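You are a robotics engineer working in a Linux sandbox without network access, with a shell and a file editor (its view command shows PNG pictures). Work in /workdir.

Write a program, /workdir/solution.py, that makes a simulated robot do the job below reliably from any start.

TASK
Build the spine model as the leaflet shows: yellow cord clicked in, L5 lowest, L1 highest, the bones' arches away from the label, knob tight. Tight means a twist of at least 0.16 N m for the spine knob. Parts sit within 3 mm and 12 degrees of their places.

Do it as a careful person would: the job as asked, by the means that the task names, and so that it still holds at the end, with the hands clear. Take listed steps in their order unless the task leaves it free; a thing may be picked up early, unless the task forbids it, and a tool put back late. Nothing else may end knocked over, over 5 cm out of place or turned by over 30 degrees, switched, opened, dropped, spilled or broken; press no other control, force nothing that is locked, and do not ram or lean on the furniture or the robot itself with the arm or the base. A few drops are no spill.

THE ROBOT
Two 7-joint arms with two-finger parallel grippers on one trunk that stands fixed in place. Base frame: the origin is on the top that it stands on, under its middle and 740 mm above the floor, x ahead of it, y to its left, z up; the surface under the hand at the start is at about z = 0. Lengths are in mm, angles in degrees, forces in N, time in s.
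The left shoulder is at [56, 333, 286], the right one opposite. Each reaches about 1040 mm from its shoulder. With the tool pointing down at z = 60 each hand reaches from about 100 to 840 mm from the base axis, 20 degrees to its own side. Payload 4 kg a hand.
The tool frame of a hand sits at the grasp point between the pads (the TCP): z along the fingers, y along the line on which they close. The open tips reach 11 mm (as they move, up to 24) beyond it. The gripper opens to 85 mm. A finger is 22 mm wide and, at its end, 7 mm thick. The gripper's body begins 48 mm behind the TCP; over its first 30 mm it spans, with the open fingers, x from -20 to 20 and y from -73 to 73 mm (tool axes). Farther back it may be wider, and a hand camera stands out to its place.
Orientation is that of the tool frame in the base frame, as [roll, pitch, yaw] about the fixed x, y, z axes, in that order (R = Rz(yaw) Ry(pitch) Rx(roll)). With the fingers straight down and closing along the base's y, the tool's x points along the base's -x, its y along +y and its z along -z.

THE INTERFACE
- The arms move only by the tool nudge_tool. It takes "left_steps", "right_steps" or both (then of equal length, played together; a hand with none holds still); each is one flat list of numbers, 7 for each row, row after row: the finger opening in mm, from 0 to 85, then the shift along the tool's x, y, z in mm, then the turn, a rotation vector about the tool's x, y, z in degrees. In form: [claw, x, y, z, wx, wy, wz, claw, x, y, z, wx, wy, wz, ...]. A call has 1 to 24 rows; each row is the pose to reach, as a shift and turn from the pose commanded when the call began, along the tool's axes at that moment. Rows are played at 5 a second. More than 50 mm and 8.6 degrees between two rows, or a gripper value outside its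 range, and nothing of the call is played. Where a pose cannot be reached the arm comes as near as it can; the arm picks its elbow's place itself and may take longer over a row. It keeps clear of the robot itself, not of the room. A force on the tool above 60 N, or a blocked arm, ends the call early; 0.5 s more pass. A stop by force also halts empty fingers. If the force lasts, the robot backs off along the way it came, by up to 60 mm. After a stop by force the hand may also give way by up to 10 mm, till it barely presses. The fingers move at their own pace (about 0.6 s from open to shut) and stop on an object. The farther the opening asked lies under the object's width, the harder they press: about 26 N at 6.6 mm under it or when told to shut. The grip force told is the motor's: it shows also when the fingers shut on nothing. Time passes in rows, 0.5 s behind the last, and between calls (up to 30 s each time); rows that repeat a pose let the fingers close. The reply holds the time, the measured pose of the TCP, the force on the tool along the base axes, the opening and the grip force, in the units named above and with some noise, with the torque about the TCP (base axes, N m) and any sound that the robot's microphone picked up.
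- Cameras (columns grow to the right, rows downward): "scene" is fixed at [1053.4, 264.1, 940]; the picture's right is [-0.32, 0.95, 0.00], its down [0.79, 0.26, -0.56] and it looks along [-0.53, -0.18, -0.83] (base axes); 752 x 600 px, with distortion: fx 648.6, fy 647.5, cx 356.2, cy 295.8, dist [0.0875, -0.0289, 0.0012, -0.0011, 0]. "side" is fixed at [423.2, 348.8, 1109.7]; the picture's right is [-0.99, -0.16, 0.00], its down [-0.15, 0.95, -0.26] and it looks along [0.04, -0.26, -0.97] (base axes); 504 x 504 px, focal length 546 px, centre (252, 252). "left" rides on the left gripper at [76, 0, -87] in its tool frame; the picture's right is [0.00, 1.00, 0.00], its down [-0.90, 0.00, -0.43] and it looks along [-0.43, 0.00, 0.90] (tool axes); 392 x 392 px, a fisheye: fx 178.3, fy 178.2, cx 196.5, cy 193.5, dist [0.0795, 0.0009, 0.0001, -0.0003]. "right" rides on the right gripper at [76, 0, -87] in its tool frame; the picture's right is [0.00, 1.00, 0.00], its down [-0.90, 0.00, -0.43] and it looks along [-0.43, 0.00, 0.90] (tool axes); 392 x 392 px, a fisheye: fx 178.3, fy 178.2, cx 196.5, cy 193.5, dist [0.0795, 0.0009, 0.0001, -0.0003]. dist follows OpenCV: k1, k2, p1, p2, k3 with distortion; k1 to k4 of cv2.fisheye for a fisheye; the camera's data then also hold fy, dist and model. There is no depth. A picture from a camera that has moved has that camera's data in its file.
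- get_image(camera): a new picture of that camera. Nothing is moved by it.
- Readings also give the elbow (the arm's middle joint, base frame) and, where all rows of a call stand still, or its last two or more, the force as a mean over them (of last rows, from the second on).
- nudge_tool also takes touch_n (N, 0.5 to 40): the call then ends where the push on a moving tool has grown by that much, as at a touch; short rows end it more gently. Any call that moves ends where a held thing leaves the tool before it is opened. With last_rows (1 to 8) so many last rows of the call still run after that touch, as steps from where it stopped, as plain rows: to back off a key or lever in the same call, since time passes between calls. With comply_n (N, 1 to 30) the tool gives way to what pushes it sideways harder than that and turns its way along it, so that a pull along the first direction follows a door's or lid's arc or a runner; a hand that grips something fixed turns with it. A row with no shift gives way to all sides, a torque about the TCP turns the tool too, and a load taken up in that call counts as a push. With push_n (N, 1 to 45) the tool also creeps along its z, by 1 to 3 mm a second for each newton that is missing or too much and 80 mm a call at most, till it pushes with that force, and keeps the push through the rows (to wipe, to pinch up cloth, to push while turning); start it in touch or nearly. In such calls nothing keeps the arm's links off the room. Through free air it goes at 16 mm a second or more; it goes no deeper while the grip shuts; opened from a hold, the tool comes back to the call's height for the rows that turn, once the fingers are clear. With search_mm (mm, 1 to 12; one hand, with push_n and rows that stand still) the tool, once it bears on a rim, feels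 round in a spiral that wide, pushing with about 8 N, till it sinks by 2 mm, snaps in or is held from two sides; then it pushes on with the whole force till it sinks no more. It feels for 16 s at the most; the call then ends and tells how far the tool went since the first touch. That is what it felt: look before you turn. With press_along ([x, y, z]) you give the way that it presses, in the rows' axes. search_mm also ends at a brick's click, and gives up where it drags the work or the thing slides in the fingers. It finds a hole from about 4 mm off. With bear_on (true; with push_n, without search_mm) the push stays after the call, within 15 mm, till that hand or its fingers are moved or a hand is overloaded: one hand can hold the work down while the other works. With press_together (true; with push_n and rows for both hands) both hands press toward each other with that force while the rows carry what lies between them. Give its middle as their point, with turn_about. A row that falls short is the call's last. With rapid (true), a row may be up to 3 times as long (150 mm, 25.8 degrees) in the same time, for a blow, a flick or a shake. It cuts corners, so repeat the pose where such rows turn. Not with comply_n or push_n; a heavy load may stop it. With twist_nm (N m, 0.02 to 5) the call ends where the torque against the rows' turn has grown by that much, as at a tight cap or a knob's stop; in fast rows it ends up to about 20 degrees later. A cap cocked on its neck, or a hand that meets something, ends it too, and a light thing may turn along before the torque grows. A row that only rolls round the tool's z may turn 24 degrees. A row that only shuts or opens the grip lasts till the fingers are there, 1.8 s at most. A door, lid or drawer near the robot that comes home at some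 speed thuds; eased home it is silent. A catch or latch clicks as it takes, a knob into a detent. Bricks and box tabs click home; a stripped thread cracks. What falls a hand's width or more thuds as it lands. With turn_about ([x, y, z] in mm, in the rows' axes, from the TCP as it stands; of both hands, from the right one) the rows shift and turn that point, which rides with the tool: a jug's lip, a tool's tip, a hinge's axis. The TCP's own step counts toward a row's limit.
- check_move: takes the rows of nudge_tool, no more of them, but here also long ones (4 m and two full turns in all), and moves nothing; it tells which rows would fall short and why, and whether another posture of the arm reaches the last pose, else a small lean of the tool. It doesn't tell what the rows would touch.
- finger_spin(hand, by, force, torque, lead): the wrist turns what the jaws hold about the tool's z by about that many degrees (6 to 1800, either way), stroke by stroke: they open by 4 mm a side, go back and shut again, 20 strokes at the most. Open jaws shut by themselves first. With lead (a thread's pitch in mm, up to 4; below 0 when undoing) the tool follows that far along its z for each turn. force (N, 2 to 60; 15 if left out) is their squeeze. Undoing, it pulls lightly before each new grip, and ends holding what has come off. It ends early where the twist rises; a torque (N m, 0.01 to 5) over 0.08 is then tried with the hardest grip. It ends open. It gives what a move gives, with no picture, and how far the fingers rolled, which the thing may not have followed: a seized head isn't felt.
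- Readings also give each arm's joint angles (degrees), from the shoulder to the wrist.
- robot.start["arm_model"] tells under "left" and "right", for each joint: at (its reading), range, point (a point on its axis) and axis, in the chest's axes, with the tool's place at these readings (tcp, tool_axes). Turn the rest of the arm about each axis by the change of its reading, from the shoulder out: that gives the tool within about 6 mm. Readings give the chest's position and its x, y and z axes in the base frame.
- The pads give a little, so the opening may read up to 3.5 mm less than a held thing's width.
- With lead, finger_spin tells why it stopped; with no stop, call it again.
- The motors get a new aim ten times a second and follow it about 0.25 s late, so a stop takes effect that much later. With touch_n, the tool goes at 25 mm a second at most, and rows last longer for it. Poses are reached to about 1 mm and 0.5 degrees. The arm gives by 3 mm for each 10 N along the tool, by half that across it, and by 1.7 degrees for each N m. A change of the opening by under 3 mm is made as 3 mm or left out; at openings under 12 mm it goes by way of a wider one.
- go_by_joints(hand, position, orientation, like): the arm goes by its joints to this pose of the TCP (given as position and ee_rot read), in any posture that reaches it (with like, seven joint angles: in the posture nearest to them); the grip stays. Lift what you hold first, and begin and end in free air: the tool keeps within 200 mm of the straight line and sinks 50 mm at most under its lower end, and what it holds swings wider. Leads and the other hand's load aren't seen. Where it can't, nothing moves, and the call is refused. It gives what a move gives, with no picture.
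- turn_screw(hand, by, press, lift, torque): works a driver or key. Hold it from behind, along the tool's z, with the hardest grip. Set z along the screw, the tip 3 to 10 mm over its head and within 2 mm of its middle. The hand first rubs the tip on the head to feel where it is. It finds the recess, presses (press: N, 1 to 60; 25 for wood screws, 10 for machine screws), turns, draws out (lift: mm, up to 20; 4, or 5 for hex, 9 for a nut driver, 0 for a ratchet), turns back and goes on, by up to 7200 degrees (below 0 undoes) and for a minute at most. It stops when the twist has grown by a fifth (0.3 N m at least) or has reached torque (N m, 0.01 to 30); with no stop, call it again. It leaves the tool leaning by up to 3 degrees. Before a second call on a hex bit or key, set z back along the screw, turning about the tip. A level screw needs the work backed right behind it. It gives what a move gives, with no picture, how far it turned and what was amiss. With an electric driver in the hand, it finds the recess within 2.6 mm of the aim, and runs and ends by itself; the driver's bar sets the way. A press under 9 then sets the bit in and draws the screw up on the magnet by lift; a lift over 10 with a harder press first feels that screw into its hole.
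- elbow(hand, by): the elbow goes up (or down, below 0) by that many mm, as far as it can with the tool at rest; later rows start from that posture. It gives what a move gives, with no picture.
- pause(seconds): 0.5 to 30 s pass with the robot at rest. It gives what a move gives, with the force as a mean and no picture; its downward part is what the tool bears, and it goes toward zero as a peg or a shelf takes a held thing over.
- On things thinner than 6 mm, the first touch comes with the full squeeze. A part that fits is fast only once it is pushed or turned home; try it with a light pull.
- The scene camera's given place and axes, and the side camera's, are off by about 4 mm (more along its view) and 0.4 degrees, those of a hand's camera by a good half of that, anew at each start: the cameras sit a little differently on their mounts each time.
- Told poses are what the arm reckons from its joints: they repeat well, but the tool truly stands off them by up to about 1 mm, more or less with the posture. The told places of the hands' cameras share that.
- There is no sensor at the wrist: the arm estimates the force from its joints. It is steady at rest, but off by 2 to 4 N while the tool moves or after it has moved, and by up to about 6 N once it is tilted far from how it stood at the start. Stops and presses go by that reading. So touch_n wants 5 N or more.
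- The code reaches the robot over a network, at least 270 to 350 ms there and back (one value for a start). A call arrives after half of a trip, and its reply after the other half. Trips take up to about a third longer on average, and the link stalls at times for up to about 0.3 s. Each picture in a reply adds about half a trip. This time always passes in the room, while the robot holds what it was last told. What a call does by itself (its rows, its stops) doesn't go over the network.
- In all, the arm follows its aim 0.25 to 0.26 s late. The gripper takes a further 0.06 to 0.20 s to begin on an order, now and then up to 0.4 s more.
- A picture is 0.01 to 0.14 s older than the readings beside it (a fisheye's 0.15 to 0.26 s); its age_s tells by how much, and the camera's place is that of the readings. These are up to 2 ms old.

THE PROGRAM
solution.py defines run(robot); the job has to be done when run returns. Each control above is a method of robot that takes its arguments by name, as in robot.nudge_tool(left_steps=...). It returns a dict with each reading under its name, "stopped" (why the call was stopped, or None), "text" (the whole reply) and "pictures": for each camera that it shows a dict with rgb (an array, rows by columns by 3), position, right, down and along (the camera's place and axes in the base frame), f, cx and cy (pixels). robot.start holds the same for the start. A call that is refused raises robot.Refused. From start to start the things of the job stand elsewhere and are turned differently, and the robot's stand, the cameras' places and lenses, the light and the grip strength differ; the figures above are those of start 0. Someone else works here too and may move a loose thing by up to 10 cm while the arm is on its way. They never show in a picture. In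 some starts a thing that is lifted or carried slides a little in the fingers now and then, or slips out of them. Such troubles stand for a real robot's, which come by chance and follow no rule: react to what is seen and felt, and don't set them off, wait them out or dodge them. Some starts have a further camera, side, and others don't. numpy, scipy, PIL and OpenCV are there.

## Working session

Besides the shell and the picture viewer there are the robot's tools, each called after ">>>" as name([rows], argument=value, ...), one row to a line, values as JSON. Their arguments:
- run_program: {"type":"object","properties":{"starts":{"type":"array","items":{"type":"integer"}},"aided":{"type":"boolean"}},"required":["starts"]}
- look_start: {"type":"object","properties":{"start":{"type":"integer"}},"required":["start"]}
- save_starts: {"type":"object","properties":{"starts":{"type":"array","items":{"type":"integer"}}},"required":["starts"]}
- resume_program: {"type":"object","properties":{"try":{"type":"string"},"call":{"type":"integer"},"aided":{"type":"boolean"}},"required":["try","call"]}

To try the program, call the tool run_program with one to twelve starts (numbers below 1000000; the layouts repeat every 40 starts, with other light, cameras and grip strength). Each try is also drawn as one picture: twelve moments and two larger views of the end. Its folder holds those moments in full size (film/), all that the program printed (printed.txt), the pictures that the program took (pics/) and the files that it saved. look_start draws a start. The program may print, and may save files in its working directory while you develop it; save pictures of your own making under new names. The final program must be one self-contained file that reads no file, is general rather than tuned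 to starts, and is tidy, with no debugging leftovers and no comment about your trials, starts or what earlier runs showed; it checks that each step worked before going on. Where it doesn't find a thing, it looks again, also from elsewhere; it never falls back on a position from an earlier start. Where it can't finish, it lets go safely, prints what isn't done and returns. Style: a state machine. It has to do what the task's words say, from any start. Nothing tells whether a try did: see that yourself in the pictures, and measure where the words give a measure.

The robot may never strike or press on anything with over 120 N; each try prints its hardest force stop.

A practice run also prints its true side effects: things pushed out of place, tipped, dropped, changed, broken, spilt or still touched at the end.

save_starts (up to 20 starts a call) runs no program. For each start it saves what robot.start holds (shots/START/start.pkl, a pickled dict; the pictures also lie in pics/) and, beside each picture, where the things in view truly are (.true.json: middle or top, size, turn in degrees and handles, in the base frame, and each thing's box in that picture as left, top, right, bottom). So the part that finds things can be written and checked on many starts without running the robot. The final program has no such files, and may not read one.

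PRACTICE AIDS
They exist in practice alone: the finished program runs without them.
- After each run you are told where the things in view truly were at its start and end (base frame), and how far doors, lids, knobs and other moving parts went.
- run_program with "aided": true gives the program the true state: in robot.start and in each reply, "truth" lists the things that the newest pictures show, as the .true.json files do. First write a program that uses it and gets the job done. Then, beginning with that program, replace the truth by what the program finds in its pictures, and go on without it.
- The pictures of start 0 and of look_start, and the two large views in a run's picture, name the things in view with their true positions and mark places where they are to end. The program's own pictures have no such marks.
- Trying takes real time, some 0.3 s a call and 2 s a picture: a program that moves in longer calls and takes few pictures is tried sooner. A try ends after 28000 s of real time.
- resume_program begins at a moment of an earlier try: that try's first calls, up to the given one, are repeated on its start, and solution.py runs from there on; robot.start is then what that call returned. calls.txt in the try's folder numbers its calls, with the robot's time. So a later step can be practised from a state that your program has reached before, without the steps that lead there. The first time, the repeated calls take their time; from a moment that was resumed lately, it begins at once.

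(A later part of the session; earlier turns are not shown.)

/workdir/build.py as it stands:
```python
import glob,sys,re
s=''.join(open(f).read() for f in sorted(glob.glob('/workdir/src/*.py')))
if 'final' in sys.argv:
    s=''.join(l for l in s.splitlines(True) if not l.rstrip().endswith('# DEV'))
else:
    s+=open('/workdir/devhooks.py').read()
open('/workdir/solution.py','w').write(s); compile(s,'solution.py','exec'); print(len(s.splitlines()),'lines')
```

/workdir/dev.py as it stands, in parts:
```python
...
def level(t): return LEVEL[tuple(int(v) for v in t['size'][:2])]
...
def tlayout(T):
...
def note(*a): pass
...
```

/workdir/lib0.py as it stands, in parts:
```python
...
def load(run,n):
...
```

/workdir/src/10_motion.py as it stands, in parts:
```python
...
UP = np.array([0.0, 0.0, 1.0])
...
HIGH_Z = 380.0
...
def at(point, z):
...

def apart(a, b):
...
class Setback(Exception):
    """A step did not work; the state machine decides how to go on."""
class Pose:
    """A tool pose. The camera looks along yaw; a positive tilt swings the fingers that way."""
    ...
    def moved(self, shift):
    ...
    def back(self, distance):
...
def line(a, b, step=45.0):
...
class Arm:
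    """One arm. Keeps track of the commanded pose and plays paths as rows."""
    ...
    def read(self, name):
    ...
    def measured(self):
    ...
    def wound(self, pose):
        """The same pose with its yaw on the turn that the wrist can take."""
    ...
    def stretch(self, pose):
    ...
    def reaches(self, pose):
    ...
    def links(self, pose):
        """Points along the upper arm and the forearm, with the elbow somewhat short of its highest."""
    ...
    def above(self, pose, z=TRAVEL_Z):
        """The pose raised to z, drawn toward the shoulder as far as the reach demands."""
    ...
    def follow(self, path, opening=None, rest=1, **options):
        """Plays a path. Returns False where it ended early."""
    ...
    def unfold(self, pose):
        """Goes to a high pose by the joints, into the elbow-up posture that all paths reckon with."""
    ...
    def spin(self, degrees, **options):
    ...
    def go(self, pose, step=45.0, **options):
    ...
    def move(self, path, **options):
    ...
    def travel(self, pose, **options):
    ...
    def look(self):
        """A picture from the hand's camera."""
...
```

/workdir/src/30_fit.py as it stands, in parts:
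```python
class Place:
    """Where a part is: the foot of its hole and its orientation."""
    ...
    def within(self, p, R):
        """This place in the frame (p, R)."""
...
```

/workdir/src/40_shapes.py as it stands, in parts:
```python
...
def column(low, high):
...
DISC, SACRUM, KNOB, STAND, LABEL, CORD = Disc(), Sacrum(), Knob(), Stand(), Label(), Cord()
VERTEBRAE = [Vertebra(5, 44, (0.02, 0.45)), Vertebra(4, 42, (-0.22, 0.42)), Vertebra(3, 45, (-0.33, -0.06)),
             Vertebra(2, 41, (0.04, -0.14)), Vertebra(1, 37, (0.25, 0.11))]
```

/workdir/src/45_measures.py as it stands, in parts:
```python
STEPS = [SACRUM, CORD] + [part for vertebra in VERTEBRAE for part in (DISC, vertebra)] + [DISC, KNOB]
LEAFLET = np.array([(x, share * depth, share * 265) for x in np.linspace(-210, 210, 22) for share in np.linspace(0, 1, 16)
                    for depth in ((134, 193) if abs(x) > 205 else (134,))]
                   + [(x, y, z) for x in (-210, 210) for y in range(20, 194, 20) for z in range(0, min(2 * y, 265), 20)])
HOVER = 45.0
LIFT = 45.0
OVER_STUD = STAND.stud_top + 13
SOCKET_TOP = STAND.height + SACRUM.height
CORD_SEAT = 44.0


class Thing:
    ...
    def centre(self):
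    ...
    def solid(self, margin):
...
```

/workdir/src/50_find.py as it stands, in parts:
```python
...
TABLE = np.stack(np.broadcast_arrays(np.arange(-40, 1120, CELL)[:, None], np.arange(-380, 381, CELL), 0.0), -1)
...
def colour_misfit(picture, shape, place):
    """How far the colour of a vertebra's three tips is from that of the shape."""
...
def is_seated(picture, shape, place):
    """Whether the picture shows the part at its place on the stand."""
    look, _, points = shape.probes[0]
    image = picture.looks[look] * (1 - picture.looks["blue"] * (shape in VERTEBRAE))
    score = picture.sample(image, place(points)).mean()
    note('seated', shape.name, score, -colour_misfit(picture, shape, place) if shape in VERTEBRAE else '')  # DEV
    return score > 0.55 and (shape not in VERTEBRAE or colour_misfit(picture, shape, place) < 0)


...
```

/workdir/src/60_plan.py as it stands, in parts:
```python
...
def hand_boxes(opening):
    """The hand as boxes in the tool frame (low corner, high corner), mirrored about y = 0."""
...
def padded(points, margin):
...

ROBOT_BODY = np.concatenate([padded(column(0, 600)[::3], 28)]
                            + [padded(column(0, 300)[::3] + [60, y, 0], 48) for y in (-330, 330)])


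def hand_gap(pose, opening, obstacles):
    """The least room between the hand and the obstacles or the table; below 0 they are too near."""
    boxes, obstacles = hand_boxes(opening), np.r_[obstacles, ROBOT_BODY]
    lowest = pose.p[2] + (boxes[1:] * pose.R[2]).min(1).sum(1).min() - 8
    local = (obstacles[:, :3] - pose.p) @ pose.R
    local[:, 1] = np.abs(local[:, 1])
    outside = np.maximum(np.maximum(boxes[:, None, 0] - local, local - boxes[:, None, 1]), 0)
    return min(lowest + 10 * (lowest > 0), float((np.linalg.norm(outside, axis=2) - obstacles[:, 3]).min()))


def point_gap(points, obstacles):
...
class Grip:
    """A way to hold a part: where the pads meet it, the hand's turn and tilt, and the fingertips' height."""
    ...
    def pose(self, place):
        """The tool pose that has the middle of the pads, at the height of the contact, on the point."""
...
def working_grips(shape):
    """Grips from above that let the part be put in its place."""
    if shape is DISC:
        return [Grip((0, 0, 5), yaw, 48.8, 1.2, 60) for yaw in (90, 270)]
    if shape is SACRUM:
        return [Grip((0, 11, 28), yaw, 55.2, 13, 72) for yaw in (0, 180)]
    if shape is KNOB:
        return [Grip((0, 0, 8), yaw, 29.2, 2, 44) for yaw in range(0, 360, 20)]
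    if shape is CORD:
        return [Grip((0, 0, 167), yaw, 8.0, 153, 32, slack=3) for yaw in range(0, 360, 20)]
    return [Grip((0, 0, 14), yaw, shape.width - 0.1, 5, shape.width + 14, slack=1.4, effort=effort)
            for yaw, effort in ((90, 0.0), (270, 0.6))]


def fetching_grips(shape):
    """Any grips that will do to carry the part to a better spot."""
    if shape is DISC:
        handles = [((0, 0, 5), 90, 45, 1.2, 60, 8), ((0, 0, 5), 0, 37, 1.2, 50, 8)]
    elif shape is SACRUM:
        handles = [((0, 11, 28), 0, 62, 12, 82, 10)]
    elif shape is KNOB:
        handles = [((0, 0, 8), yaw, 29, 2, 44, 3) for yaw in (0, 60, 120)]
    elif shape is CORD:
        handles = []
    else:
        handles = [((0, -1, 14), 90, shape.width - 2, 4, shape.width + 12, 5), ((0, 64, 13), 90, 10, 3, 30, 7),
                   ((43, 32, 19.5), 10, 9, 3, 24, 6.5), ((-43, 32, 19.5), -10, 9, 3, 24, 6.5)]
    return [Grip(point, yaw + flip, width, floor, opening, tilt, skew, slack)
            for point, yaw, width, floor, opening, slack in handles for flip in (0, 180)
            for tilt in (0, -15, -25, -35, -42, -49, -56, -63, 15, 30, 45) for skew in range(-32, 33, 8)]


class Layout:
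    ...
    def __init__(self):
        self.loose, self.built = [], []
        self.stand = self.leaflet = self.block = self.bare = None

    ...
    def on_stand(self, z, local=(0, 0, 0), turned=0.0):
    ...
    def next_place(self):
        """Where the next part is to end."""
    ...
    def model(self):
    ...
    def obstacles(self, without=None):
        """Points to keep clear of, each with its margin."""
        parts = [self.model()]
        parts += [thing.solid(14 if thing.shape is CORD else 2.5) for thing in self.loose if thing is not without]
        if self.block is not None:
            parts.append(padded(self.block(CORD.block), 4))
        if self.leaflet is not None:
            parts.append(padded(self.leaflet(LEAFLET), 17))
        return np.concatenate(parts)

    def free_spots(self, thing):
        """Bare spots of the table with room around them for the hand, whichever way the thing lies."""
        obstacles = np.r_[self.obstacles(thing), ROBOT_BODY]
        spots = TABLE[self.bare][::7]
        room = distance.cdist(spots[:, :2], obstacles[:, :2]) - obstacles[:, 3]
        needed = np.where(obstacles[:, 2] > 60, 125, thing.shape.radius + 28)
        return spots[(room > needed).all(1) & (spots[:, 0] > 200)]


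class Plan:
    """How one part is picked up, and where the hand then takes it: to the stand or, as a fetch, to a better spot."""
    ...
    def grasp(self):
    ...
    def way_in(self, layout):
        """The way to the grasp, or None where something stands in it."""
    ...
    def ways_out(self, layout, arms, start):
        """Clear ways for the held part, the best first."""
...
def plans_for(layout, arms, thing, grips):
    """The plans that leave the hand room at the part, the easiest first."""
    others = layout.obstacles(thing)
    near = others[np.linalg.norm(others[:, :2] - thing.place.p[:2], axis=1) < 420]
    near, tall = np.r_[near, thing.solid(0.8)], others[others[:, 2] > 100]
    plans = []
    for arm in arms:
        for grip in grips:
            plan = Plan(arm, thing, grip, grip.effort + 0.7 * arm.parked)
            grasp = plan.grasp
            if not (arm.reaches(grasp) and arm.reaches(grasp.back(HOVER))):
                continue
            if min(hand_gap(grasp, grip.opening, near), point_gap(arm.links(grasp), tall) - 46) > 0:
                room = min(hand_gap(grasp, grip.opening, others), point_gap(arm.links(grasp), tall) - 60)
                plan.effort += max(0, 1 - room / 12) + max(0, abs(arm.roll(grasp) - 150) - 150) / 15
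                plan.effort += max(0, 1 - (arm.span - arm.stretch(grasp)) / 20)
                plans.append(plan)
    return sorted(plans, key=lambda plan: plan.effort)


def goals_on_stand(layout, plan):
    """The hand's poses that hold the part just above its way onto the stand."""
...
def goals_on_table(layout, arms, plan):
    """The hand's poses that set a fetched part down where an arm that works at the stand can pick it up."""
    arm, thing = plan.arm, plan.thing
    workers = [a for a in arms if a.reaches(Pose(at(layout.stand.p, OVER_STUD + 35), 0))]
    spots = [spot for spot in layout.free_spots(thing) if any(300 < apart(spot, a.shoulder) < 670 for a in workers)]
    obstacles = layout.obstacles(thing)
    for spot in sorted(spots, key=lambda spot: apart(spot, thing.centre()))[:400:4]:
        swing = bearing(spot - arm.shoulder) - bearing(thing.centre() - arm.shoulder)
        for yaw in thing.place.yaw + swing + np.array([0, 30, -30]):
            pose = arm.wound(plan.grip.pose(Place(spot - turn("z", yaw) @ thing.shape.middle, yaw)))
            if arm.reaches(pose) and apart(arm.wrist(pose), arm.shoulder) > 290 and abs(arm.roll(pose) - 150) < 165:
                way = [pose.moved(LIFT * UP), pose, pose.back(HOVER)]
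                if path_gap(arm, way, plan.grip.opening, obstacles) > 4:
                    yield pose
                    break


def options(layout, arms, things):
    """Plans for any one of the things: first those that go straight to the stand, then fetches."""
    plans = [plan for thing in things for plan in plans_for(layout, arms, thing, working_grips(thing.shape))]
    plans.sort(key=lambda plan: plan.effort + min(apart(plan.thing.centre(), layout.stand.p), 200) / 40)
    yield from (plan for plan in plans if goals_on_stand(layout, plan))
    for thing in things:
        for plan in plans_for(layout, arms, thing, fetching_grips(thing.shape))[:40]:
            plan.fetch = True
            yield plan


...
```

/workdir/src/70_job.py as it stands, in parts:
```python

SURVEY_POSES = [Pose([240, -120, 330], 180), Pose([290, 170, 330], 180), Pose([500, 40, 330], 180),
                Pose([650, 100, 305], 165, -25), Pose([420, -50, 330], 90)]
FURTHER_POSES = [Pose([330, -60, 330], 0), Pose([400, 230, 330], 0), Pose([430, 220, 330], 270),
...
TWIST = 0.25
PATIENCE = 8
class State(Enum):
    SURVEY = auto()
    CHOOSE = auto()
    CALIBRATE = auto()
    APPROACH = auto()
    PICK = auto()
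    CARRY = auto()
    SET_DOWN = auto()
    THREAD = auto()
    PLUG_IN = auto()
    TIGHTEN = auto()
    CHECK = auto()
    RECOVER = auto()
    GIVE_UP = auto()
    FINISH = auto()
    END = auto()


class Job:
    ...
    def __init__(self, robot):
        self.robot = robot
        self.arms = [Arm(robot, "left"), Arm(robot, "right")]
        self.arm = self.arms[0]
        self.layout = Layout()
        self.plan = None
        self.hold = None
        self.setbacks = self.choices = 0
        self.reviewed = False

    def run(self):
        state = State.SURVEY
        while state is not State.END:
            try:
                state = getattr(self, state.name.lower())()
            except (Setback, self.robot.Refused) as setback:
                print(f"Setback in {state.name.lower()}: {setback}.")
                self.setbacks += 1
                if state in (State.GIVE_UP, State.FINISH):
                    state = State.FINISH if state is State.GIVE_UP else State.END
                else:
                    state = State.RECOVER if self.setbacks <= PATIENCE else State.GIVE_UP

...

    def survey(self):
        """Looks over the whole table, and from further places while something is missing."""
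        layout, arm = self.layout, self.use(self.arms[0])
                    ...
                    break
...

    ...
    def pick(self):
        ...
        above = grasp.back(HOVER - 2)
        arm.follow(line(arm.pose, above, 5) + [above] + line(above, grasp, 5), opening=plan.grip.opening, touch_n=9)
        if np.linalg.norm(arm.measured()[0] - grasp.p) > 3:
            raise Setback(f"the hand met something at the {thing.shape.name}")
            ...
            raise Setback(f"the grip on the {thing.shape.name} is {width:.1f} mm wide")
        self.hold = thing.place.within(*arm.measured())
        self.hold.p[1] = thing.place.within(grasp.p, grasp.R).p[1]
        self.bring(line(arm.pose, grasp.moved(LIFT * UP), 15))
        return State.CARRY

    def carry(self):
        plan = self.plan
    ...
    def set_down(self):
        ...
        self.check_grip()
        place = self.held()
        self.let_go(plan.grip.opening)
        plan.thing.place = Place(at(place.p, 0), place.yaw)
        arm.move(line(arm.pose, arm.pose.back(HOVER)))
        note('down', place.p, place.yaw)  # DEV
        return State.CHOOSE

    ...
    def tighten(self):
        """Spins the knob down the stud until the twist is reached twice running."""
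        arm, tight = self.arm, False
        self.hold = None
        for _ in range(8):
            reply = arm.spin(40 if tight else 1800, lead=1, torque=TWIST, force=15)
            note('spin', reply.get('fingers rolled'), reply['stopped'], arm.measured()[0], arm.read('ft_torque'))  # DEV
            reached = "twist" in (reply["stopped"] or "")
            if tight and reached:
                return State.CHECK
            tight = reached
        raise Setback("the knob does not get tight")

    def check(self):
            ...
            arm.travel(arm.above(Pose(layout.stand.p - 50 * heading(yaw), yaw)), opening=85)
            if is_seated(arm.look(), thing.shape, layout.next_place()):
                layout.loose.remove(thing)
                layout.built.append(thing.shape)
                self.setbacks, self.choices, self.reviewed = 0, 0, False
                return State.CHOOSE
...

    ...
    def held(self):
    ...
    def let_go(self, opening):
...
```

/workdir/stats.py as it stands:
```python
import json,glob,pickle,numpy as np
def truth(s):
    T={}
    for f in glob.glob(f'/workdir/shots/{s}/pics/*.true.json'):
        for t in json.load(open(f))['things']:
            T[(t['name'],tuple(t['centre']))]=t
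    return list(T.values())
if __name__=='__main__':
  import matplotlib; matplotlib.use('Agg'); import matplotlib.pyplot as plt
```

```bash
cd /workdir; python - <<'EOF'
def sub(f,a,b,n=1):
    s=open(f).read(); assert s.count(a)>=1,(f,a); open(f,'w').write(s.replace(a,b) if n==0 else s.replace(a,b,n))
f='src/50_find.py'
sub(f,'''    return score > 0.55 and (shape not in VERTEBRAE or colour_misfit(picture, shape, place) < 0)
''','''    return score > 0.65 and colour_misfit(picture, shape, place) < 0 if shape in VERTEBRAE else score > 0.5
''')
f='src/60_plan.py'
sub(f,'''ROBOT_BODY = np.concatenate([padded(column(0, 600)[::3], 28)]
                            + [padded(column(0, 300)[::3] + [60, y, 0], 48) for y in (-330, 330)])
''','''ROBOT_BODY = np.concatenate([padded(column(0, 600)[::3], 28), padded(column(0, 60)[::3], 46)]
                            + [padded(column(0, 300)[::3] + [60, y, 0], 48) for y in (-330, 330)])
REAR_WALL_X = -90.0
NEIGHBOUR_Y, NEIGHBOUR_Z = -420.0, 280.0
''')
sub(f,'''    """The least room between the hand and the obstacles or the table; below 0 they are too near."""
    boxes, obstacles = hand_boxes(opening), np.r_[obstacles, ROBOT_BODY]
    lowest = pose.p[2] + (boxes[1:] * pose.R[2]).min(1).sum(1).min() - 8
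    local = (obstacles[:, :3] - pose.p) @ pose.R
    local[:, 1] = np.abs(local[:, 1])
    outside = np.maximum(np.maximum(boxes[:, None, 0] - local, local - boxes[:, None, 1]), 0)
    return min(lowest + 10 * (lowest > 0), float((np.linalg.norm(outside, axis=2) - obstacles[:, 3]).min()))
''','''    """The least room between the hand and the obstacles, the table, the wall or the next workplace."""
    boxes, obstacles = hand_boxes(opening), np.r_[obstacles, ROBOT_BODY]
    low = pose.p + np.array([(boxes[1:] * side * axis).min(1).sum(1) for side in ([1, 1, 1], [1, -1, 1])
                             for axis in pose.R]).reshape(2, 3, -1).min(0).T
    table = low[:, 2].min() - 8
    room = min(low[:, 0].min() - REAR_WALL_X, np.maximum(low[:, 1] - NEIGHBOUR_Y, low[:, 2] - NEIGHBOUR_Z).min())
    local = (obstacles[:, :3] - pose.p) @ pose.R
    local[:, 1] = np.abs(local[:, 1])
    outside = np.maximum(np.maximum(boxes[:, None, 0] - local, local - boxes[:, None, 1]), 0)
    return min(table + 10 * (table > 0), room, float((np.linalg.norm(outside, axis=2) - obstacles[:, 3]).min()))
''')
sub(f,'Grip((0, 0, 8), yaw, 29.2, 2, 44) for yaw in range(0, 360, 20)','Grip((0, 0, 9), yaw, 29.2, 4, 44) for yaw in range(0, 360, 20)')
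sub(f,'''        handles = [((0, 0, 5), 90, 45, 1.2, 60, 8), ((0, 0, 5), 0, 37, 1.2, 50, 8)]
''','''        handles = [((0, 0, 5), 90, 41, 1.2, 60, 10), ((0, 0, 5), 0, 39, 1.2, 54, 10)]
''')
sub(f,'''for tilt in (0, -15, -25, -35, -42, -49, -56, -63, 15, 30, 45) for skew in range(-32, 33, 8)]''',
'''for tilt in (0, -15, -25, -35, -42, -49, -56, -63, 15, 30, 45)
            for skew in (range(-40, 41, 10) if shape is DISC else range(-32, 33, 8))]''')
sub(f,'''        self.loose, self.built = [], []
''','''        self.loose, self.built, self.failed_grasps = [], [], []
''')
sub(f,'''        obstacles = np.r_[self.obstacles(thing), ROBOT_BODY]
        spots = TABLE[self.bare][::7]
        room = distance.cdist(spots[:, :2], obstacles[:, :2]) - obstacles[:, 3]
        needed = np.where(obstacles[:, 2] > 60, 125, thing.shape.radius + 28)
        return spots[(room > needed).all(1) & (spots[:, 0] > 200)]
''','''        obstacles = np.r_[self.obstacles(thing), ROBOT_BODY + [0, 0, 0, 90]]
        spots = TABLE[self.bare][::7]
        room = distance.cdist(spots[:, :2], obstacles[:, :2]) - obstacles[:, 3]
        needed = np.where(obstacles[:, 2] > 60, 125, thing.shape.radius + 28)
        return spots[(room > needed).all(1) & (spots[:, 0] > 200)]

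    def failures(self, grasp):
        """How often much the same grasp has failed."""
        return sum(np.linalg.norm(grasp.p - other.p) < 20 and np.trace(grasp.R.T @ other.R) > 2.8
                   for other in self.failed_grasps)
''')
sub(f,'''            if not (arm.reaches(grasp) and arm.reaches(grasp.back(HOVER))):
                continue
''','''            if not (arm.reaches(grasp) and arm.reaches(grasp.back(HOVER))) or layout.failures(grasp) > 1:
                continue
''')
sub(f,'''                plan.effort += max(0, 1 - (arm.span - arm.stretch(grasp)) / 20)
                plans.append(plan)
    return sorted(plans, key=lambda plan: plan.effort)
''','''                plan.effort += max(0, 1 - (arm.span - arm.stretch(grasp)) / 20) + 2 * layout.failures(grasp)
                plans.append(plan)
    return plans
''')
sub(f,'''    plans = [plan for thing in things for plan in plans_for(layout, arms, thing, working_grips(thing.shape))]
    plans.sort(key=lambda plan: plan.effort + min(apart(plan.thing.centre(), layout.stand.p), 200) / 40)
    yield from (plan for plan in plans if goals_on_stand(layout, plan))
    for thing in things:
        for plan in plans_for(layout, arms, thing, fetching_grips(thing.shape))[:40]:
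            plan.fetch = True
            yield plan
''','''    plans = [plan for thing in things for plan in plans_for(layout, arms, thing, working_grips(thing.shape))]
    plans.sort(key=lambda plan: plan.effort + min(apart(plan.thing.centre(), layout.stand.p), 200) / 40)
    yield from (plan for plan in plans if goals_on_stand(layout, plan))
    plans = [plan for thing in things for plan in plans_for(layout, arms, thing, fetching_grips(thing.shape))]
    for plan in sorted(plans, key=lambda plan: (plan.effort // 1.5, plan.arm.parked, plan.effort)):
        plan.fetch = True
        yield plan
''')
sub(f,'if any(300 < apart(spot, a.shoulder) < 670 for a in workers)]','if any(320 < apart(spot, a.shoulder) < 650 for a in workers)]')

f='src/70_job.py'
sub(f,'''    SURVEY = auto()
''','''    UNFOLD = auto()
    SURVEY = auto()
''')
sub(f,'''        state = State.SURVEY
        while''','''        state = State.UNFOLD
        while''')
sub(f,'''                self.setbacks += 1
''','''                self.setbacks, self.failed = self.setbacks + 1, state
''')
sub(f,'''        self.plan = None
        self.hold = None
''','''        self.plan = self.hold = self.failed = None
''')
sub(f,'''    def survey(self):
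''','''    def unfold(self):
        """Brings both arms into their working posture, the right one out of the way."""
        left, right = self.arms
        for arm in self.arms:
            arm.move(line(arm.pose, arm.pose.level(HIGH_Z)))
        right.unfold(right.parking)
        right.parked = True
        left.unfold(SURVEY_POSES[0].level(HIGH_Z))
        return State.SURVEY

    def survey(self):
''')
sub(f,'''SURVEY_POSES = [Pose([240, -120, 330], 180), Pose([290, 170, 330], 180), Pose([500, 40, 330], 180),
                Pose([650, 100, 305], 165, -25), Pose([420, -50, 330], 90)]''','''SURVEY_POSES = [Pose([290, 170, 330], 180), Pose([240, -120, 330], 180), Pose([500, 40, 330], 180),
                Pose([650, 100, 305], 165, -25), Pose([420, -50, 330], 90)]''')
sub(f,'''        arm.follow(line(arm.pose, above, 5) + [above] + line(above, grasp, 5), opening=plan.grip.opening, touch_n=9)
''','''        self.layout.failed_grasps.append(grasp)
        arm.follow(line(arm.pose, above, 5) + [above] + line(above, grasp, 5), opening=plan.grip.opening, touch_n=9)
''')
sub(f,'''        self.hold = thing.place.within(*arm.measured())
''','''        self.layout.failed_grasps.pop()
        self.hold = thing.place.within(*arm.measured())
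''')
sub(f,'''        place = self.held()
        self.let_go(plan.grip.opening)
''','''        place = self.held()
        if place.p[2] > 14 and self.setbacks <= PATIENCE:
            self.layout.bare &= np.linalg.norm(TABLE - at(place.p, 0), axis=2) > 100
            raise Setback(f"something is in the way of setting the {plan.thing.shape.name} down")
        self.let_go(plan.grip.opening)
''')
sub(f,'''        arm, tight = self.arm, False
        self.hold = None
        for _ in range(8):
            reply = arm.spin(40 if tight else 1800, lead=1, torque=TWIST, force=15)
            note('spin', reply.get('fingers rolled'), reply['stopped'], arm.measured()[0], arm.read('ft_torque'))  # DEV
            reached = "twist" in (reply["stopped"] or "")
            if tight and reached:
                return State.CHECK
            tight = reached
        raise Setback("the knob does not get tight")
''','''        arm, rises = self.arm, 0
        if self.hold is None:
            grip = self.plan.grip
            facing = arm.pose.yaw - grip.yaw - self.layout.stand.yaw
            arm.travel(arm.wound(grip.pose(self.layout.on_stand(OVER_STUD, turned=facing))), opening=grip.opening)
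            arm.go(arm.pose.moved((KNOB_START - OVER_STUD) * UP), step=4, touch_n=8)
        self.hold = None
        for _ in range(8):
            stop = arm.spin(40 if rises else 1800, lead=1, torque=TWIST, force=15)["stopped"] or ""
            note('spin', arm.reply.get('fingers rolled'), stop, arm.measured()[0], arm.read('ft_torque'))  # DEV
            if "nothing" in stop:
                break
            rises = rises + 1 if "twist" in stop else 0
            if rises == 2:
                self.tight = True
                return State.CHECK
        raise Setback("the knob does not get tight")
''')
sub(f,'''        self.reviewed = False

''','''        self.reviewed = self.tight = False

''')
sub(f,'''            if is_seated(arm.look(), thing.shape, layout.next_place()):
''','''            if is_seated(arm.look(), thing.shape, layout.next_place()):
                if thing.shape is KNOB and not self.tight:
                    return State.TIGHTEN
''')
sub(f,'''            return State.CARRY
        return State.SURVEY
''','''            return State.CARRY
        return State.CHECK if self.failed in (State.THREAD, State.TIGHTEN) else State.SURVEY
''')
sub('src/45_measures.py','CORD_SEAT = 44.0','CORD_SEAT = 44.0\nKNOB_START = 236.5')
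EOF
cat > /tmp/sim.py <<'EOF'
from dev import *
from stats import truth
import time,os
class Rb: pass
for s in eval(os.environ.get("S","range(40)")):
    rb=Rb(); rb.start=pickle.load(open(f'shots/{s}/start.pkl','rb'))
    arms=[Arm(rb,'left'),Arm(rb,'right')]; arms[1].parked=True
    L=tlayout(truth(s)); out=[]; t0=time.time()
    def use(a):
        for o in arms:
            if o is not a: o.pose=o.parking; o.parked=True
        a.parked=False
    use(arms[0]); arms[0].pose=arms[0].wound(SURVEY_POSES[-1])
    for sh in STEPS:
        for attempt in range(4):
            things=[t for t in L.loose if t.shape is sh]
            if not things: out.append('missing'+sh.name); break
            n=0
            for p in options(L,arms,things):
                n+=1
                w=p.way_in(L)
                wo=w and next(p.ways_out(L,arms,p.grasp.moved(LIFT*UP)),None)
                if wo: break
            else:
                out.append(f'FAIL {sh.name} {[np.round(t.centre()[:2]) for t in things]}'); L.loose.remove(things[0]); L.built.append(sh); break
            use(p.arm); th=p.thing
            p.arm.pose=p.arm.above(wo[-1])
            if not p.fetch:
                L.loose.remove(th); L.built.append(sh); break
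            g=wo[-1].moved(-LIFT*UP)
            pt=p.grip.point; h='B' if abs(pt[1])<20 else 'S' if pt[1]>60 else 'T'
            out.append(f"{sh.name}:{p.arm.name[0]}{h}{p.grip.tilt}/{p.grip.skew}"+(f"#{n}" if n>3 else ''))
            Rr=g.R@p.grasp.R.T; th.place=Place(g.p+Rr@(th.place.p-p.grasp.p),R=Rr@th.place.R)
        else: out.append('LOOP'+sh.name); L.loose.remove(th); L.built.append(sh)
    print(s,' '.join(out),round(time.time()-t0),flush=True)
EOF
(S="range(0,40,2)" python - < /tmp/sim.py > /tmp/s0.txt 2>&1 &  S="range(1,40,2)" python - < /tmp/sim.py > /tmp/s1.txt 2>&1; wait); sort -n /tmp/s0.txt /tmp/s1.txt
```

```text
0 L5:lB-15/0 L1:lT-35/0 6
1 L1:lT-35/8 disc:rB0/0 5
2 L5:lS0/0 L4:lT-15/0 L1:lT-49/0 6
3 disc:rB-25/0 L1:lT-15/0 disc:lB-25/0 7
4 L4:lT0/0 L1:lT-25/0 6
5 L4:lT-15/0 L1:lS-35/8 6
6 L1:rB-25/0 4
7 L4:lS-15/0 L3:rS-15/0 L1:lT-25/0 10
8 L3:lT-15/0 5
9 L5:lB-15/0 L4:rT-15/0 disc:rB0/0 disc:rB-15/0 L1:rT-35/0 disc:rB-15/0 16
10 L1:rB-15/0 disc:rB0/-10 7
11 L5:lT-25/0 L1:rT-25/0 7
12 disc:lB15/0 5
13 L4:lB-15/0 L1:rT-35/0 FAIL disc [array([ 508., -162.])] 8
14 L1:rB-15/0 disc:rB15/-10 6
15 L5:rS-15/0 L4:lB-15/0 L1:lB-25/0 12
16 sacrum:lB-35/-8 L1:lT-42/-8 5
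17 L4:lT-15/0 L1:lT0/0 10
18 L5:lB-15/0 L4:lT-15/0 L1:lS-42/0 6
19 L2:rS0/0 L1:lT-35/8 10
20 L1:rT-25/0 disc:rB0/0 8
21 L1:rB-35/0 disc:lB0/0 6
22 L1:rB-49/0 4
23 L5:rT-25/0 L1:lT-35/0 10
24 L5:lT0/0 L4:lT-15/0 L1:lS-35/0 9
25 L5:lT0/0 L4:lS-25/0 L1:rB-49/0 11
26 L5:lS-25/0 L4:lT0/0 L1:rT-42/0 disc:lB-25/0 15
27 L5:lT0/0 L4:lT-25/0 L1:rT-42/0 13
28 sacrum:lB-42/8 L1:rS-42/0 8
29 L5:lT0/0 L3:lT-15/0 L2:lS0/0 L1:rT-25/0 15
30 L4:lT-15/0 L1:lB-15/0 disc:lB0/0 11
31 L4:rB-49/0 L1:lT-25/0 6
32 L4:rT-15/0 6
33 L1:rB-35/0 5
34 L1:rB-15/-8 7
35 L1:rB-25/-8 5
36 L4:lT0/0 L1:lT-25/0 10
37 L1:rB-25/0 7
38 L4:rT-15/0 L1:rT-35/0 7
39 L4:lT-25/8 L2:rT0/0 L1:lB-15/0 disc:lB-15/0 14
```

```bash
cd /workdir; cat > /tmp/a.py <<'EOF'
from dev import *
from stats import truth
class Rb: pass
s=13
rb=Rb(); rb.start=pickle.load(open(f'shots/{s}/start.pkl','rb'))
arms=[Arm(rb,'left'),Arm(rb,'right')]
L=tlayout(truth(s))
print(L.stand.p,L.stand.yaw,L.leaflet.p,L.leaflet.yaw,[t for t in truth(s) if t['name']=='leaflet'])
th=min(L.loose,key=lambda t:apart(t.centre(),[508,-162])); print(th.place.p,th.place.yaw, th.place.within(L.leaflet.p,L.leaflet.R).p)
L.loose=[th]; L.built=STEPS[:-2]
leaf=padded(L.leaflet(LEAFLET),17); mod=L.model()
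res=[]
for a in arms:
    for g in fetching_grips(DISC)+working_grips(DISC):
        p=Plan(a,th,g,0).grasp
        if a.reaches(p): res.append((round(hand_gap(p,g.opening,leaf),1),round(hand_gap(p,g.opening,mod),1),round(hand_gap(p,g.opening,th.solid(0.8)),1),round(point_gap(a.links(p),leaf)-46),a.name,g.yaw,g.tilt))
res.sort(key=lambda r:-min(r[:4]))
for r in res[:12]: print(r)
for s in range(40):
    L=tlayout(truth(s)); 
    print(s,[(t.shape.name,round(-t.place.within(L.leaflet.p,L.leaflet.R).p[1])) for t in L.loose if -t.place.within(L.leaflet.p,L.leaflet.R).p[1]<70 and abs(t.place.within(L.leaflet.p,L.leaflet.R).p[0])<230],end='; ')
EOF
python - < /tmp/a.py
```

```text
[472.  34.   0.] 177.0 [ 680. -185.    0.] 180.0 []
[ 508. -162.    0.] -94.0 [172. -23.   0.]
(-4.7, -2.7, 9.8, 177, 'left', 0, 15)
(-4.7, -2.7, 9.8, 174, 'right', 0, 15)
(-5.4, 28.6, 9.8, 108, 'left', 0, 0)
(-5.4, 28.6, 9.8, 108, 'right', 0, 0)
(-5.5, -2.0, 9.0, 177, 'left', 10, 15)
(-5.5, -2.0, 9.0, 175, 'right', 10, 15)
(-5.9, 2.4, 9.0, 212, 'left', 170, -25)
(-5.9, 2.4, 9.0, 195, 'right', 170, -25)
(-6.4, 5.4, 7.1, 266, 'left', 160, -63)
(-6.4, 5.4, 7.1, 160, 'right', 160, -63)
(-6.7, -5.6, 7.8, 175, 'left', 20, 15)
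(-6.7, -5.6, 7.8, 174, 'right', 20, 15)
0 []; 1 []; 2 []; 3 []; 4 []; 5 []; 6 []; 7 []; 8 []; 9 []; 10 []; 11 []; 12 []; 13 [('disc', 23)]; 14 []; 15 []; 16 []; 17 [('disc', 47)]; 18 []; 19 []; 20 []; 21 []; 22 []; 23 []; 24 []; 25 []; 26 []; 27 []; 28 []; 29 []; 30 [('disc', 63)]; 31 []; 32 []; 33 []; 34 []; 35 []; 36 []; 37 []; 38 []; 39 [('L2', 51)]; 
```

```bash
cd /workdir; python - <<'EOF'
def sub(f,a,b,n=1):
    s=open(f).read(); assert s.count(a)>=1,(f,a); open(f,'w').write(s.replace(a,b) if n==0 else s.replace(a,b,n))
sub('src/60_plan.py','parts.append(padded(self.leaflet(LEAFLET), 17))','parts.append(padded(self.leaflet(LEAFLET), np.minimum(8 + LEAFLET[:, 2] / 10, 17)))')
EOF
python build.py
cp /tmp/sim.py simplan.py
```

```text
1655 lines
```

>>> run_program(starts=[2,3,32,13,9,26])

```text
start 2: the program ran to its end; ended at 1003 s after 420 calls; force stops 0; side effects: none; picture: runs/021_start2/film.png
truly, at the start (base frame, mm): spine stand middle [536.0, 45.0, 121.0], turned 100.0 degrees; sacrum middle [353.0, -167.0, 18.0], turned -31.0 degrees; spinal disc middle [389.0, 82.0, 5.0], turned -29.0 degrees; vertebra middle [773.0, 187.0, 15.0], turned 75.0 degrees; spinal disc middle [302.0, 85.0, 5.0], turned -65.0 degrees; vertebra middle [809.0, 35.0, 15.0], turned 155.0 degrees; spinal disc middle [213.0, 267.0, 5.0], turned -60.0 degrees; vertebra middle [633.0, 252.0, 15.0], turned 102.0 degrees; spinal disc middle [351.0, -10.0, 5.0], turned -110.0 degrees; vertebra middle [533.0, -108.0, 15.0], turned -67.0 degrees; spinal disc middle [510.0, 223.0, 5.0], turned -140.0 degrees; vertebra middle [994.0, 70.0, 15.0], turned 167.0 degrees; spinal disc middle [215.0, -71.0, 5.0], turned -127.0 degrees; yellow nerve cord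 middle [180.0, 37.0, 96.0], turned -106.0 degrees; spine knob middle [281.0, -43.0, 8.0], turned 166.0 degrees; leaflet middle [737.0, -286.0, 133.0], turned 178.0 degrees
truly, at the end (base frame, mm): spine stand middle [536.0, 44.0, 121.0], turned 100.0 degrees; sacrum middle [526.0, 42.0, 38.0], turned 100.0 degrees; spinal disc middle [536.0, 44.0, 61.0], turned -80.0 degrees; vertebra middle [511.0, 40.0, 80.0], turned 99.0 degrees; spinal disc middle [536.0, 45.0, 192.0], turned -80.0 degrees; vertebra middle [512.0, 39.0, 113.0], turned 103.0 degrees; spinal disc middle [536.0, 45.0, 225.0], turned -80.0 degrees; vertebra middle [512.0, 37.0, 146.0], turned 106.0 degrees; spinal disc middle [536.0, 44.0, 126.0], turned -74.0 degrees; vertebra middle [511.0, 40.0, 179.0], turned 100.0 degrees; spinal disc middle [536.0, 44.0, 93.0], turned -81.0 degrees; vertebra middle [511.0, 40.0, 212.0], turned 100.0 degrees; spinal disc middle [536.0, 44.0, 159.0], turned -80.0 degrees; yellow nerve cord middle [509.0, 39.0, 134.0], turned -95.0 degrees; spine knob middle [536.0, 44.0, 238.0], turned 25.0 degrees; muscle stimulator middle [295.0, -790.0, 37.0], turned 0.0 degrees
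Setback in approach: the L3 is not where it was.
The spine model is built.

start 3: the program ran to its end; ended at 1060 s after 419 calls; force stops 0; side effects: none; picture: runs/021_start3/film.png
truly, at the start (base frame, mm): spine stand middle [340.0, -75.0, 121.0], turned 99.0 degrees; sacrum middle [300.0, 207.0, 18.0], turned 8.0 degrees; spinal disc middle [135.0, -241.0, 5.0], turned 52.0 degrees; vertebra middle [714.0, 183.0, 15.0], turned -51.0 degrees; spinal disc middle [152.0, 212.0, 5.0], turned -92.0 degrees; vertebra middle [549.0, 17.0, 15.0], turned -23.0 degrees; spinal disc middle [425.0, 183.0, 5.0], turned 113.0 degrees; vertebra middle [532.0, 193.0, 15.0], turned -132.0 degrees; spinal disc middle [76.0, 120.0, 5.0], turned -139.0 degrees; vertebra middle [494.0, -113.0, 15.0], turned 94.0 degrees; spinal disc middle [51.0, -222.0, 5.0], turned -137.0 degrees; vertebra middle [802.0, 41.0, 15.0], turned -16.0 degrees; spinal disc middle [371.0, 91.0, 5.0], turned -9.0 degrees; yellow nerve cord middle [155.0, 28.0, 96.0], turned -69.0 degrees; spine knob middle [235.0, 20.0, 8.0], turned 88.0 degrees; cord block middle [155.0, 28.0, 16.0], turned -159.0 degrees
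truly, at the end (base frame, mm): spine stand middle [340.0, -75.0, 121.0], turned 99.0 degrees; sacrum middle [329.0, -77.0, 38.0], turned 100.0 degrees; spinal disc middle [340.0, -75.0, 225.0], turned 99.0 degrees; vertebra middle [316.0, -80.0, 80.0], turned 100.0 degrees; spinal disc middle [340.0, -75.0, 126.0], turned -84.0 degrees; vertebra middle [315.0, -79.0, 113.0], turned 99.0 degrees; spinal disc middle [340.0, -75.0, 93.0], turned 99.0 degrees; vertebra middle [315.0, -79.0, 146.0], turned 99.0 degrees; spinal disc middle [340.0, -75.0, 159.0], turned 94.0 degrees; vertebra middle [315.0, -79.0, 179.0], turned 99.0 degrees; spinal disc middle [340.0, -75.0, 192.0], turned -81.0 degrees; vertebra middle [315.0, -79.0, 212.0], turned 99.0 degrees; spinal disc middle [340.0, -75.0, 61.0], turned 100.0 degrees; yellow nerve cord middle [313.0, -80.0, 134.0], turned -60.0 degrees; spine knob middle [340.0, -75.0, 238.0], turned -148.0 degrees; muscle stimulator middle [195.0, -790.0, 37.0], turned 0.0 degrees
Setback in carry: the L5 has slipped from the fingers.
Setback in approach: the right arm did not get where it was sent.
Setback in recover: the right arm did not get where it was sent.
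The spine model is built.
Setback in finish: the left arm did not get where it was sent.

start 32: the program ran to its end; ended at 1018 s after 419 calls; force stops 0; side effects: none; picture: runs/021_start32/film.png
truly, at the start (base frame, mm): spine stand middle [452.0, 39.0, 121.0], turned 168.0 degrees; sacrum middle [442.0, -121.0, 18.0], turned 36.0 degrees; spinal disc middle [342.0, 173.0, 5.0], turned -69.0 degrees; vertebra middle [609.0, 230.0, 15.0], turned -115.0 degrees; spinal disc middle [430.0, 196.0, 5.0], turned -88.0 degrees; vertebra middle [810.0, -85.0, 15.0], turned -149.0 degrees; spinal disc middle [208.0, 148.0, 5.0], turned 43.0 degrees; vertebra middle [634.0, 70.0, 15.0], turned 14.0 degrees; spinal disc middle [291.0, -39.0, 5.0], turned -150.0 degrees; vertebra middle [765.0, 261.0, 15.0], turned -38.0 degrees; spinal disc middle [173.0, -150.0, 5.0], turned -24.0 degrees; vertebra middle [618.0, -67.0, 15.0], turned -161.0 degrees; spinal disc middle [281.0, 63.0, 5.0], turned -128.0 degrees; yellow nerve cord middle [302.0, -129.0, 96.0], turned -72.0 degrees; spine knob middle [160.0, -63.0, 8.0], turned -88.0 degrees; lead chart middle [540.0, -559.0, 89.0], turned 0.0 degrees
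truly, at the end (base frame, mm): spine stand middle [452.0, 39.0, 121.0], turned 168.0 degrees; sacrum middle [451.0, 28.0, 38.0], turned 171.0 degrees; spinal disc middle [452.0, 39.0, 126.0], turned -15.0 degrees; vertebra middle [444.0, 15.0, 80.0], turned 163.0 degrees; spinal disc middle [452.0, 39.0, 61.0], turned -18.0 degrees; vertebra middle [448.0, 14.0, 113.0], turned 170.0 degrees; spinal disc middle [452.0, 38.0, 225.0], turned 168.0 degrees; vertebra middle [446.0, 14.0, 146.0], turned 167.0 degrees; spinal disc middle [452.0, 39.0, 159.0], turned -7.0 degrees; vertebra middle [446.0, 13.0, 179.0], turned 167.0 degrees; spinal disc middle [452.0, 38.0, 192.0], turned 168.0 degrees; vertebra middle [446.0, 13.0, 212.0], turned 168.0 degrees; spinal disc middle [452.0, 38.0, 93.0], turned -13.0 degrees; yellow nerve cord middle [448.0, 11.0, 134.0], turned 5.0 degrees; spine knob middle [452.0, 39.0, 238.0], turned 57.0 degrees; muscle stimulator middle [295.0, -790.0, 37.0], turned 0.0 degrees
Setback in carry: the disc has slipped from the fingers.
Setback in carry: the disc has slipped from the fingers.
The spine model is built.

start 13: the program ran to its end; ended at 926 s after 373 calls; force stops 0; side effects: none; picture: runs/021_start13/film.png
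truly, at the start (base frame, mm): spine stand middle [472.0, 34.0, 121.0], turned 177.0 degrees; sacrum middle [325.0, -55.0, 18.0], turned 176.0 degrees; spinal disc middle [254.0, 161.0, 5.0], turned 83.0 degrees; vertebra middle [709.0, 146.0, 15.0], turned -163.0 degrees; spinal disc middle [321.0, 27.0, 5.0], turned 91.0 degrees; vertebra middle [749.0, -59.0, 15.0], turned -153.0 degrees; spinal disc middle [325.0, -150.0, 5.0], turned -155.0 degrees; vertebra middle [529.0, 214.0, 15.0], turned -25.0 degrees; spinal disc middle [158.0, 142.0, 5.0], turned -129.0 degrees; vertebra middle [626.0, -22.0, 15.0], turned 169.0 degrees; spinal disc middle [508.0, -162.0, 5.0], turned -94.0 degrees; vertebra middle [885.0, 56.0, 15.0], turned -179.0 degrees; spinal disc middle [364.0, 161.0, 5.0], turned -7.0 degrees; yellow nerve cord middle [226.0, -87.0, 96.0], turned -118.0 degrees; spine knob middle [256.0, 89.0, 8.0], turned -1.0 degrees; cord block middle [226.0, -87.0, 16.0], turned 152.0 degrees
truly, at the end (base frame, mm): spine stand middle [472.0, 34.0, 121.0], turned 177.0 degrees; sacrum middle [472.0, 23.0, 38.0], turned 178.0 degrees; spinal disc middle [473.0, 34.0, 192.0], turned 177.0 degrees; vertebra middle [472.0, 8.0, 80.0], turned 177.0 degrees; spinal disc middle [473.0, 34.0, 61.0], turned 176.0 degrees; vertebra middle [471.0, 9.0, 113.0], turned 176.0 degrees; spinal disc middle [472.0, 34.0, 159.0], turned -7.0 degrees; vertebra middle [470.0, 9.0, 146.0], turned 174.0 degrees; spinal disc middle [472.0, 34.0, 225.0], turned -4.0 degrees; vertebra middle [472.0, 8.0, 179.0], turned 179.0 degrees; spinal disc middle [473.0, 34.0, 126.0], turned 175.0 degrees; vertebra middle [472.0, 8.0, 212.0], turned 179.0 degrees; spinal disc middle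 [473.0, 34.0, 93.0], turned 176.0 degrees; yellow nerve cord middle [471.0, 6.0, 134.0], turned -30.0 degrees; spine knob middle [472.0, 34.0, 238.0], turned -137.0 degrees; muscle stimulator middle [295.0, -790.0, 37.0], turned 0.0 degrees
The spine model is built.

start 9: the program ran to its end; ended at 1729 s after 825 calls; force stops 0; side effects: none; picture: runs/021_start9/film.png
truly, at the start (base frame, mm): spine stand middle [239.0, 213.0, 121.0], turned 22.0 degrees; sacrum middle [515.0, -51.0, 18.0], turned 3.0 degrees; spinal disc middle [398.0, 87.0, 5.0], turned 81.0 degrees; vertebra middle [796.0, 201.0, 15.0], turned -59.0 degrees; spinal disc middle [443.0, 175.0, 5.0], turned -153.0 degrees; vertebra middle [761.0, -10.0, 15.0], turned -162.0 degrees; spinal disc middle [228.0, -223.0, 5.0], turned 70.0 degrees; vertebra middle [499.0, 60.0, 15.0], turned 63.0 degrees; spinal disc middle [661.0, 117.0, 5.0], turned -4.0 degrees; vertebra middle [629.0, -99.0, 15.0], turned 172.0 degrees; spinal disc middle [422.0, -111.0, 5.0], turned 124.0 degrees; vertebra middle [903.0, 57.0, 15.0], turned -169.0 degrees; spinal disc middle [225.0, -9.0, 5.0], turned -103.0 degrees; yellow nerve cord middle [305.0, 49.0, 96.0], turned -72.0 degrees; spine knob middle [252.0, -71.0, 8.0], turned 13.0 degrees; leaflet middle [651.0, -267.0, 133.0], turned 179.0 degrees
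truly, at the end (base frame, mm): spine stand middle [239.0, 213.0, 121.0], turned 22.0 degrees; sacrum middle [234.0, 223.0, 38.0], turned 25.0 degrees; spinal disc middle [239.0, 213.0, 126.0], turned 21.0 degrees; vertebra middle [229.0, 237.0, 80.0], turned 22.0 degrees; spinal disc middle [239.0, 213.0, 61.0], turned -155.0 degrees; vertebra middle [229.0, 237.0, 113.0], turned 24.0 degrees; spinal disc middle [239.0, 214.0, 159.0], turned 21.0 degrees; vertebra middle [230.0, 237.0, 146.0], turned 21.0 degrees; spinal disc middle [239.0, 213.0, 192.0], turned -158.0 degrees; vertebra middle [230.0, 237.0, 179.0], turned 21.0 degrees; spinal disc middle [329.0, 53.0, 37.0], turned 50.0 degrees; vertebra middle [230.0, 237.0, 212.0], turned 21.0 degrees; spinal disc middle [239.0, 213.0, 93.0], turned -158.0 degrees; yellow nerve cord middle [227.0, 239.0, 134.0], turned -140.0 degrees; spine knob middle [252.0, -71.0, 8.0], turned 13.0 degrees; muscle stimulator middle [295.0, -790.0, 37.0], turned 0.0 degrees
Setback in carry: the disc has slipped from the fingers.
Setback in carry: the disc has slipped from the fingers.
Setback in approach: the disc is not where it was.
Setback in carry: the L1 has slipped from the fingers.
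Setback in approach: the disc is not where it was.
Setback in approach: the disc is not where it was.
Setback in approach: the disc is not where it was.
Setback in approach: the disc is not where it was.
The disc seems to have been moved.
Setback in approach: the disc is not where it was.
Setback in approach: the disc is not where it was.
Setback in approach: the disc is not where it was.
Setback in approach: the disc is not where it was.
Setback in approach: the disc is not where it was.
Not done: disc, knob.

start 26: the program ran to its end; ended at 1050 s after 426 calls; force stops 0; side effects: none; picture: runs/021_start26/film.png
truly, at the start (base frame, mm): spine stand middle [532.0, 163.0, 121.0], turned -148.0 degrees; sacrum middle [354.0, -178.0, 18.0], turned -16.0 degrees; spinal disc middle [192.0, 222.0, 5.0], turned 121.0 degrees; vertebra middle [808.0, -76.0, 15.0], turned 93.0 degrees; spinal disc middle [285.0, 63.0, 5.0], turned -175.0 degrees; vertebra middle [680.0, -76.0, 15.0], turned -169.0 degrees; spinal disc middle [138.0, -198.0, 5.0], turned 19.0 degrees; vertebra middle [716.0, 109.0, 15.0], turned -59.0 degrees; spinal disc middle [508.0, 28.0, 5.0], turned 12.0 degrees; vertebra middle [555.0, -80.0, 15.0], turned 24.0 degrees; spinal disc middle [398.0, 149.0, 5.0], turned -5.0 degrees; vertebra middle [943.0, 39.0, 15.0], turned -152.0 degrees; spinal disc middle [147.0, 41.0, 5.0], turned 116.0 degrees; yellow nerve cord middle [164.0, -41.0, 96.0], turned -73.0 degrees; spine knob middle [170.0, 127.0, 8.0], turned 125.0 degrees; leaflet middle [697.0, -287.0, 133.0], turned -174.0 degrees
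truly, at the end (base frame, mm): spine stand middle [532.0, 163.0, 121.0], turned -148.0 degrees; sacrum middle [538.0, 154.0, 38.0], turned -148.0 degrees; spinal disc middle [532.0, 163.0, 225.0], turned -149.0 degrees; vertebra middle [546.0, 141.0, 80.0], turned -149.0 degrees; spinal disc middle [533.0, 163.0, 126.0], turned 28.0 degrees; vertebra middle [544.0, 140.0, 113.0], turned -153.0 degrees; spinal disc middle [532.0, 163.0, 159.0], turned -149.0 degrees; vertebra middle [545.0, 141.0, 146.0], turned -149.0 degrees; spinal disc middle [533.0, 163.0, 93.0], turned -149.0 degrees; vertebra middle [546.0, 141.0, 179.0], turned -148.0 degrees; spinal disc middle [533.0, 163.0, 61.0], turned -152.0 degrees; vertebra middle [546.0, 141.0, 212.0], turned -148.0 degrees; spinal disc middle [532.0, 163.0, 192.0], turned -150.0 degrees; yellow nerve cord middle [547.0, 139.0, 134.0], turned 42.0 degrees; spine knob middle [532.0, 163.0, 238.0], turned -72.0 degrees; muscle stimulator middle [245.0, -790.0, 37.0], turned 0.0 degrees
Setback in pick: the L5 has slipped from the fingers.
The spine model is built.
```

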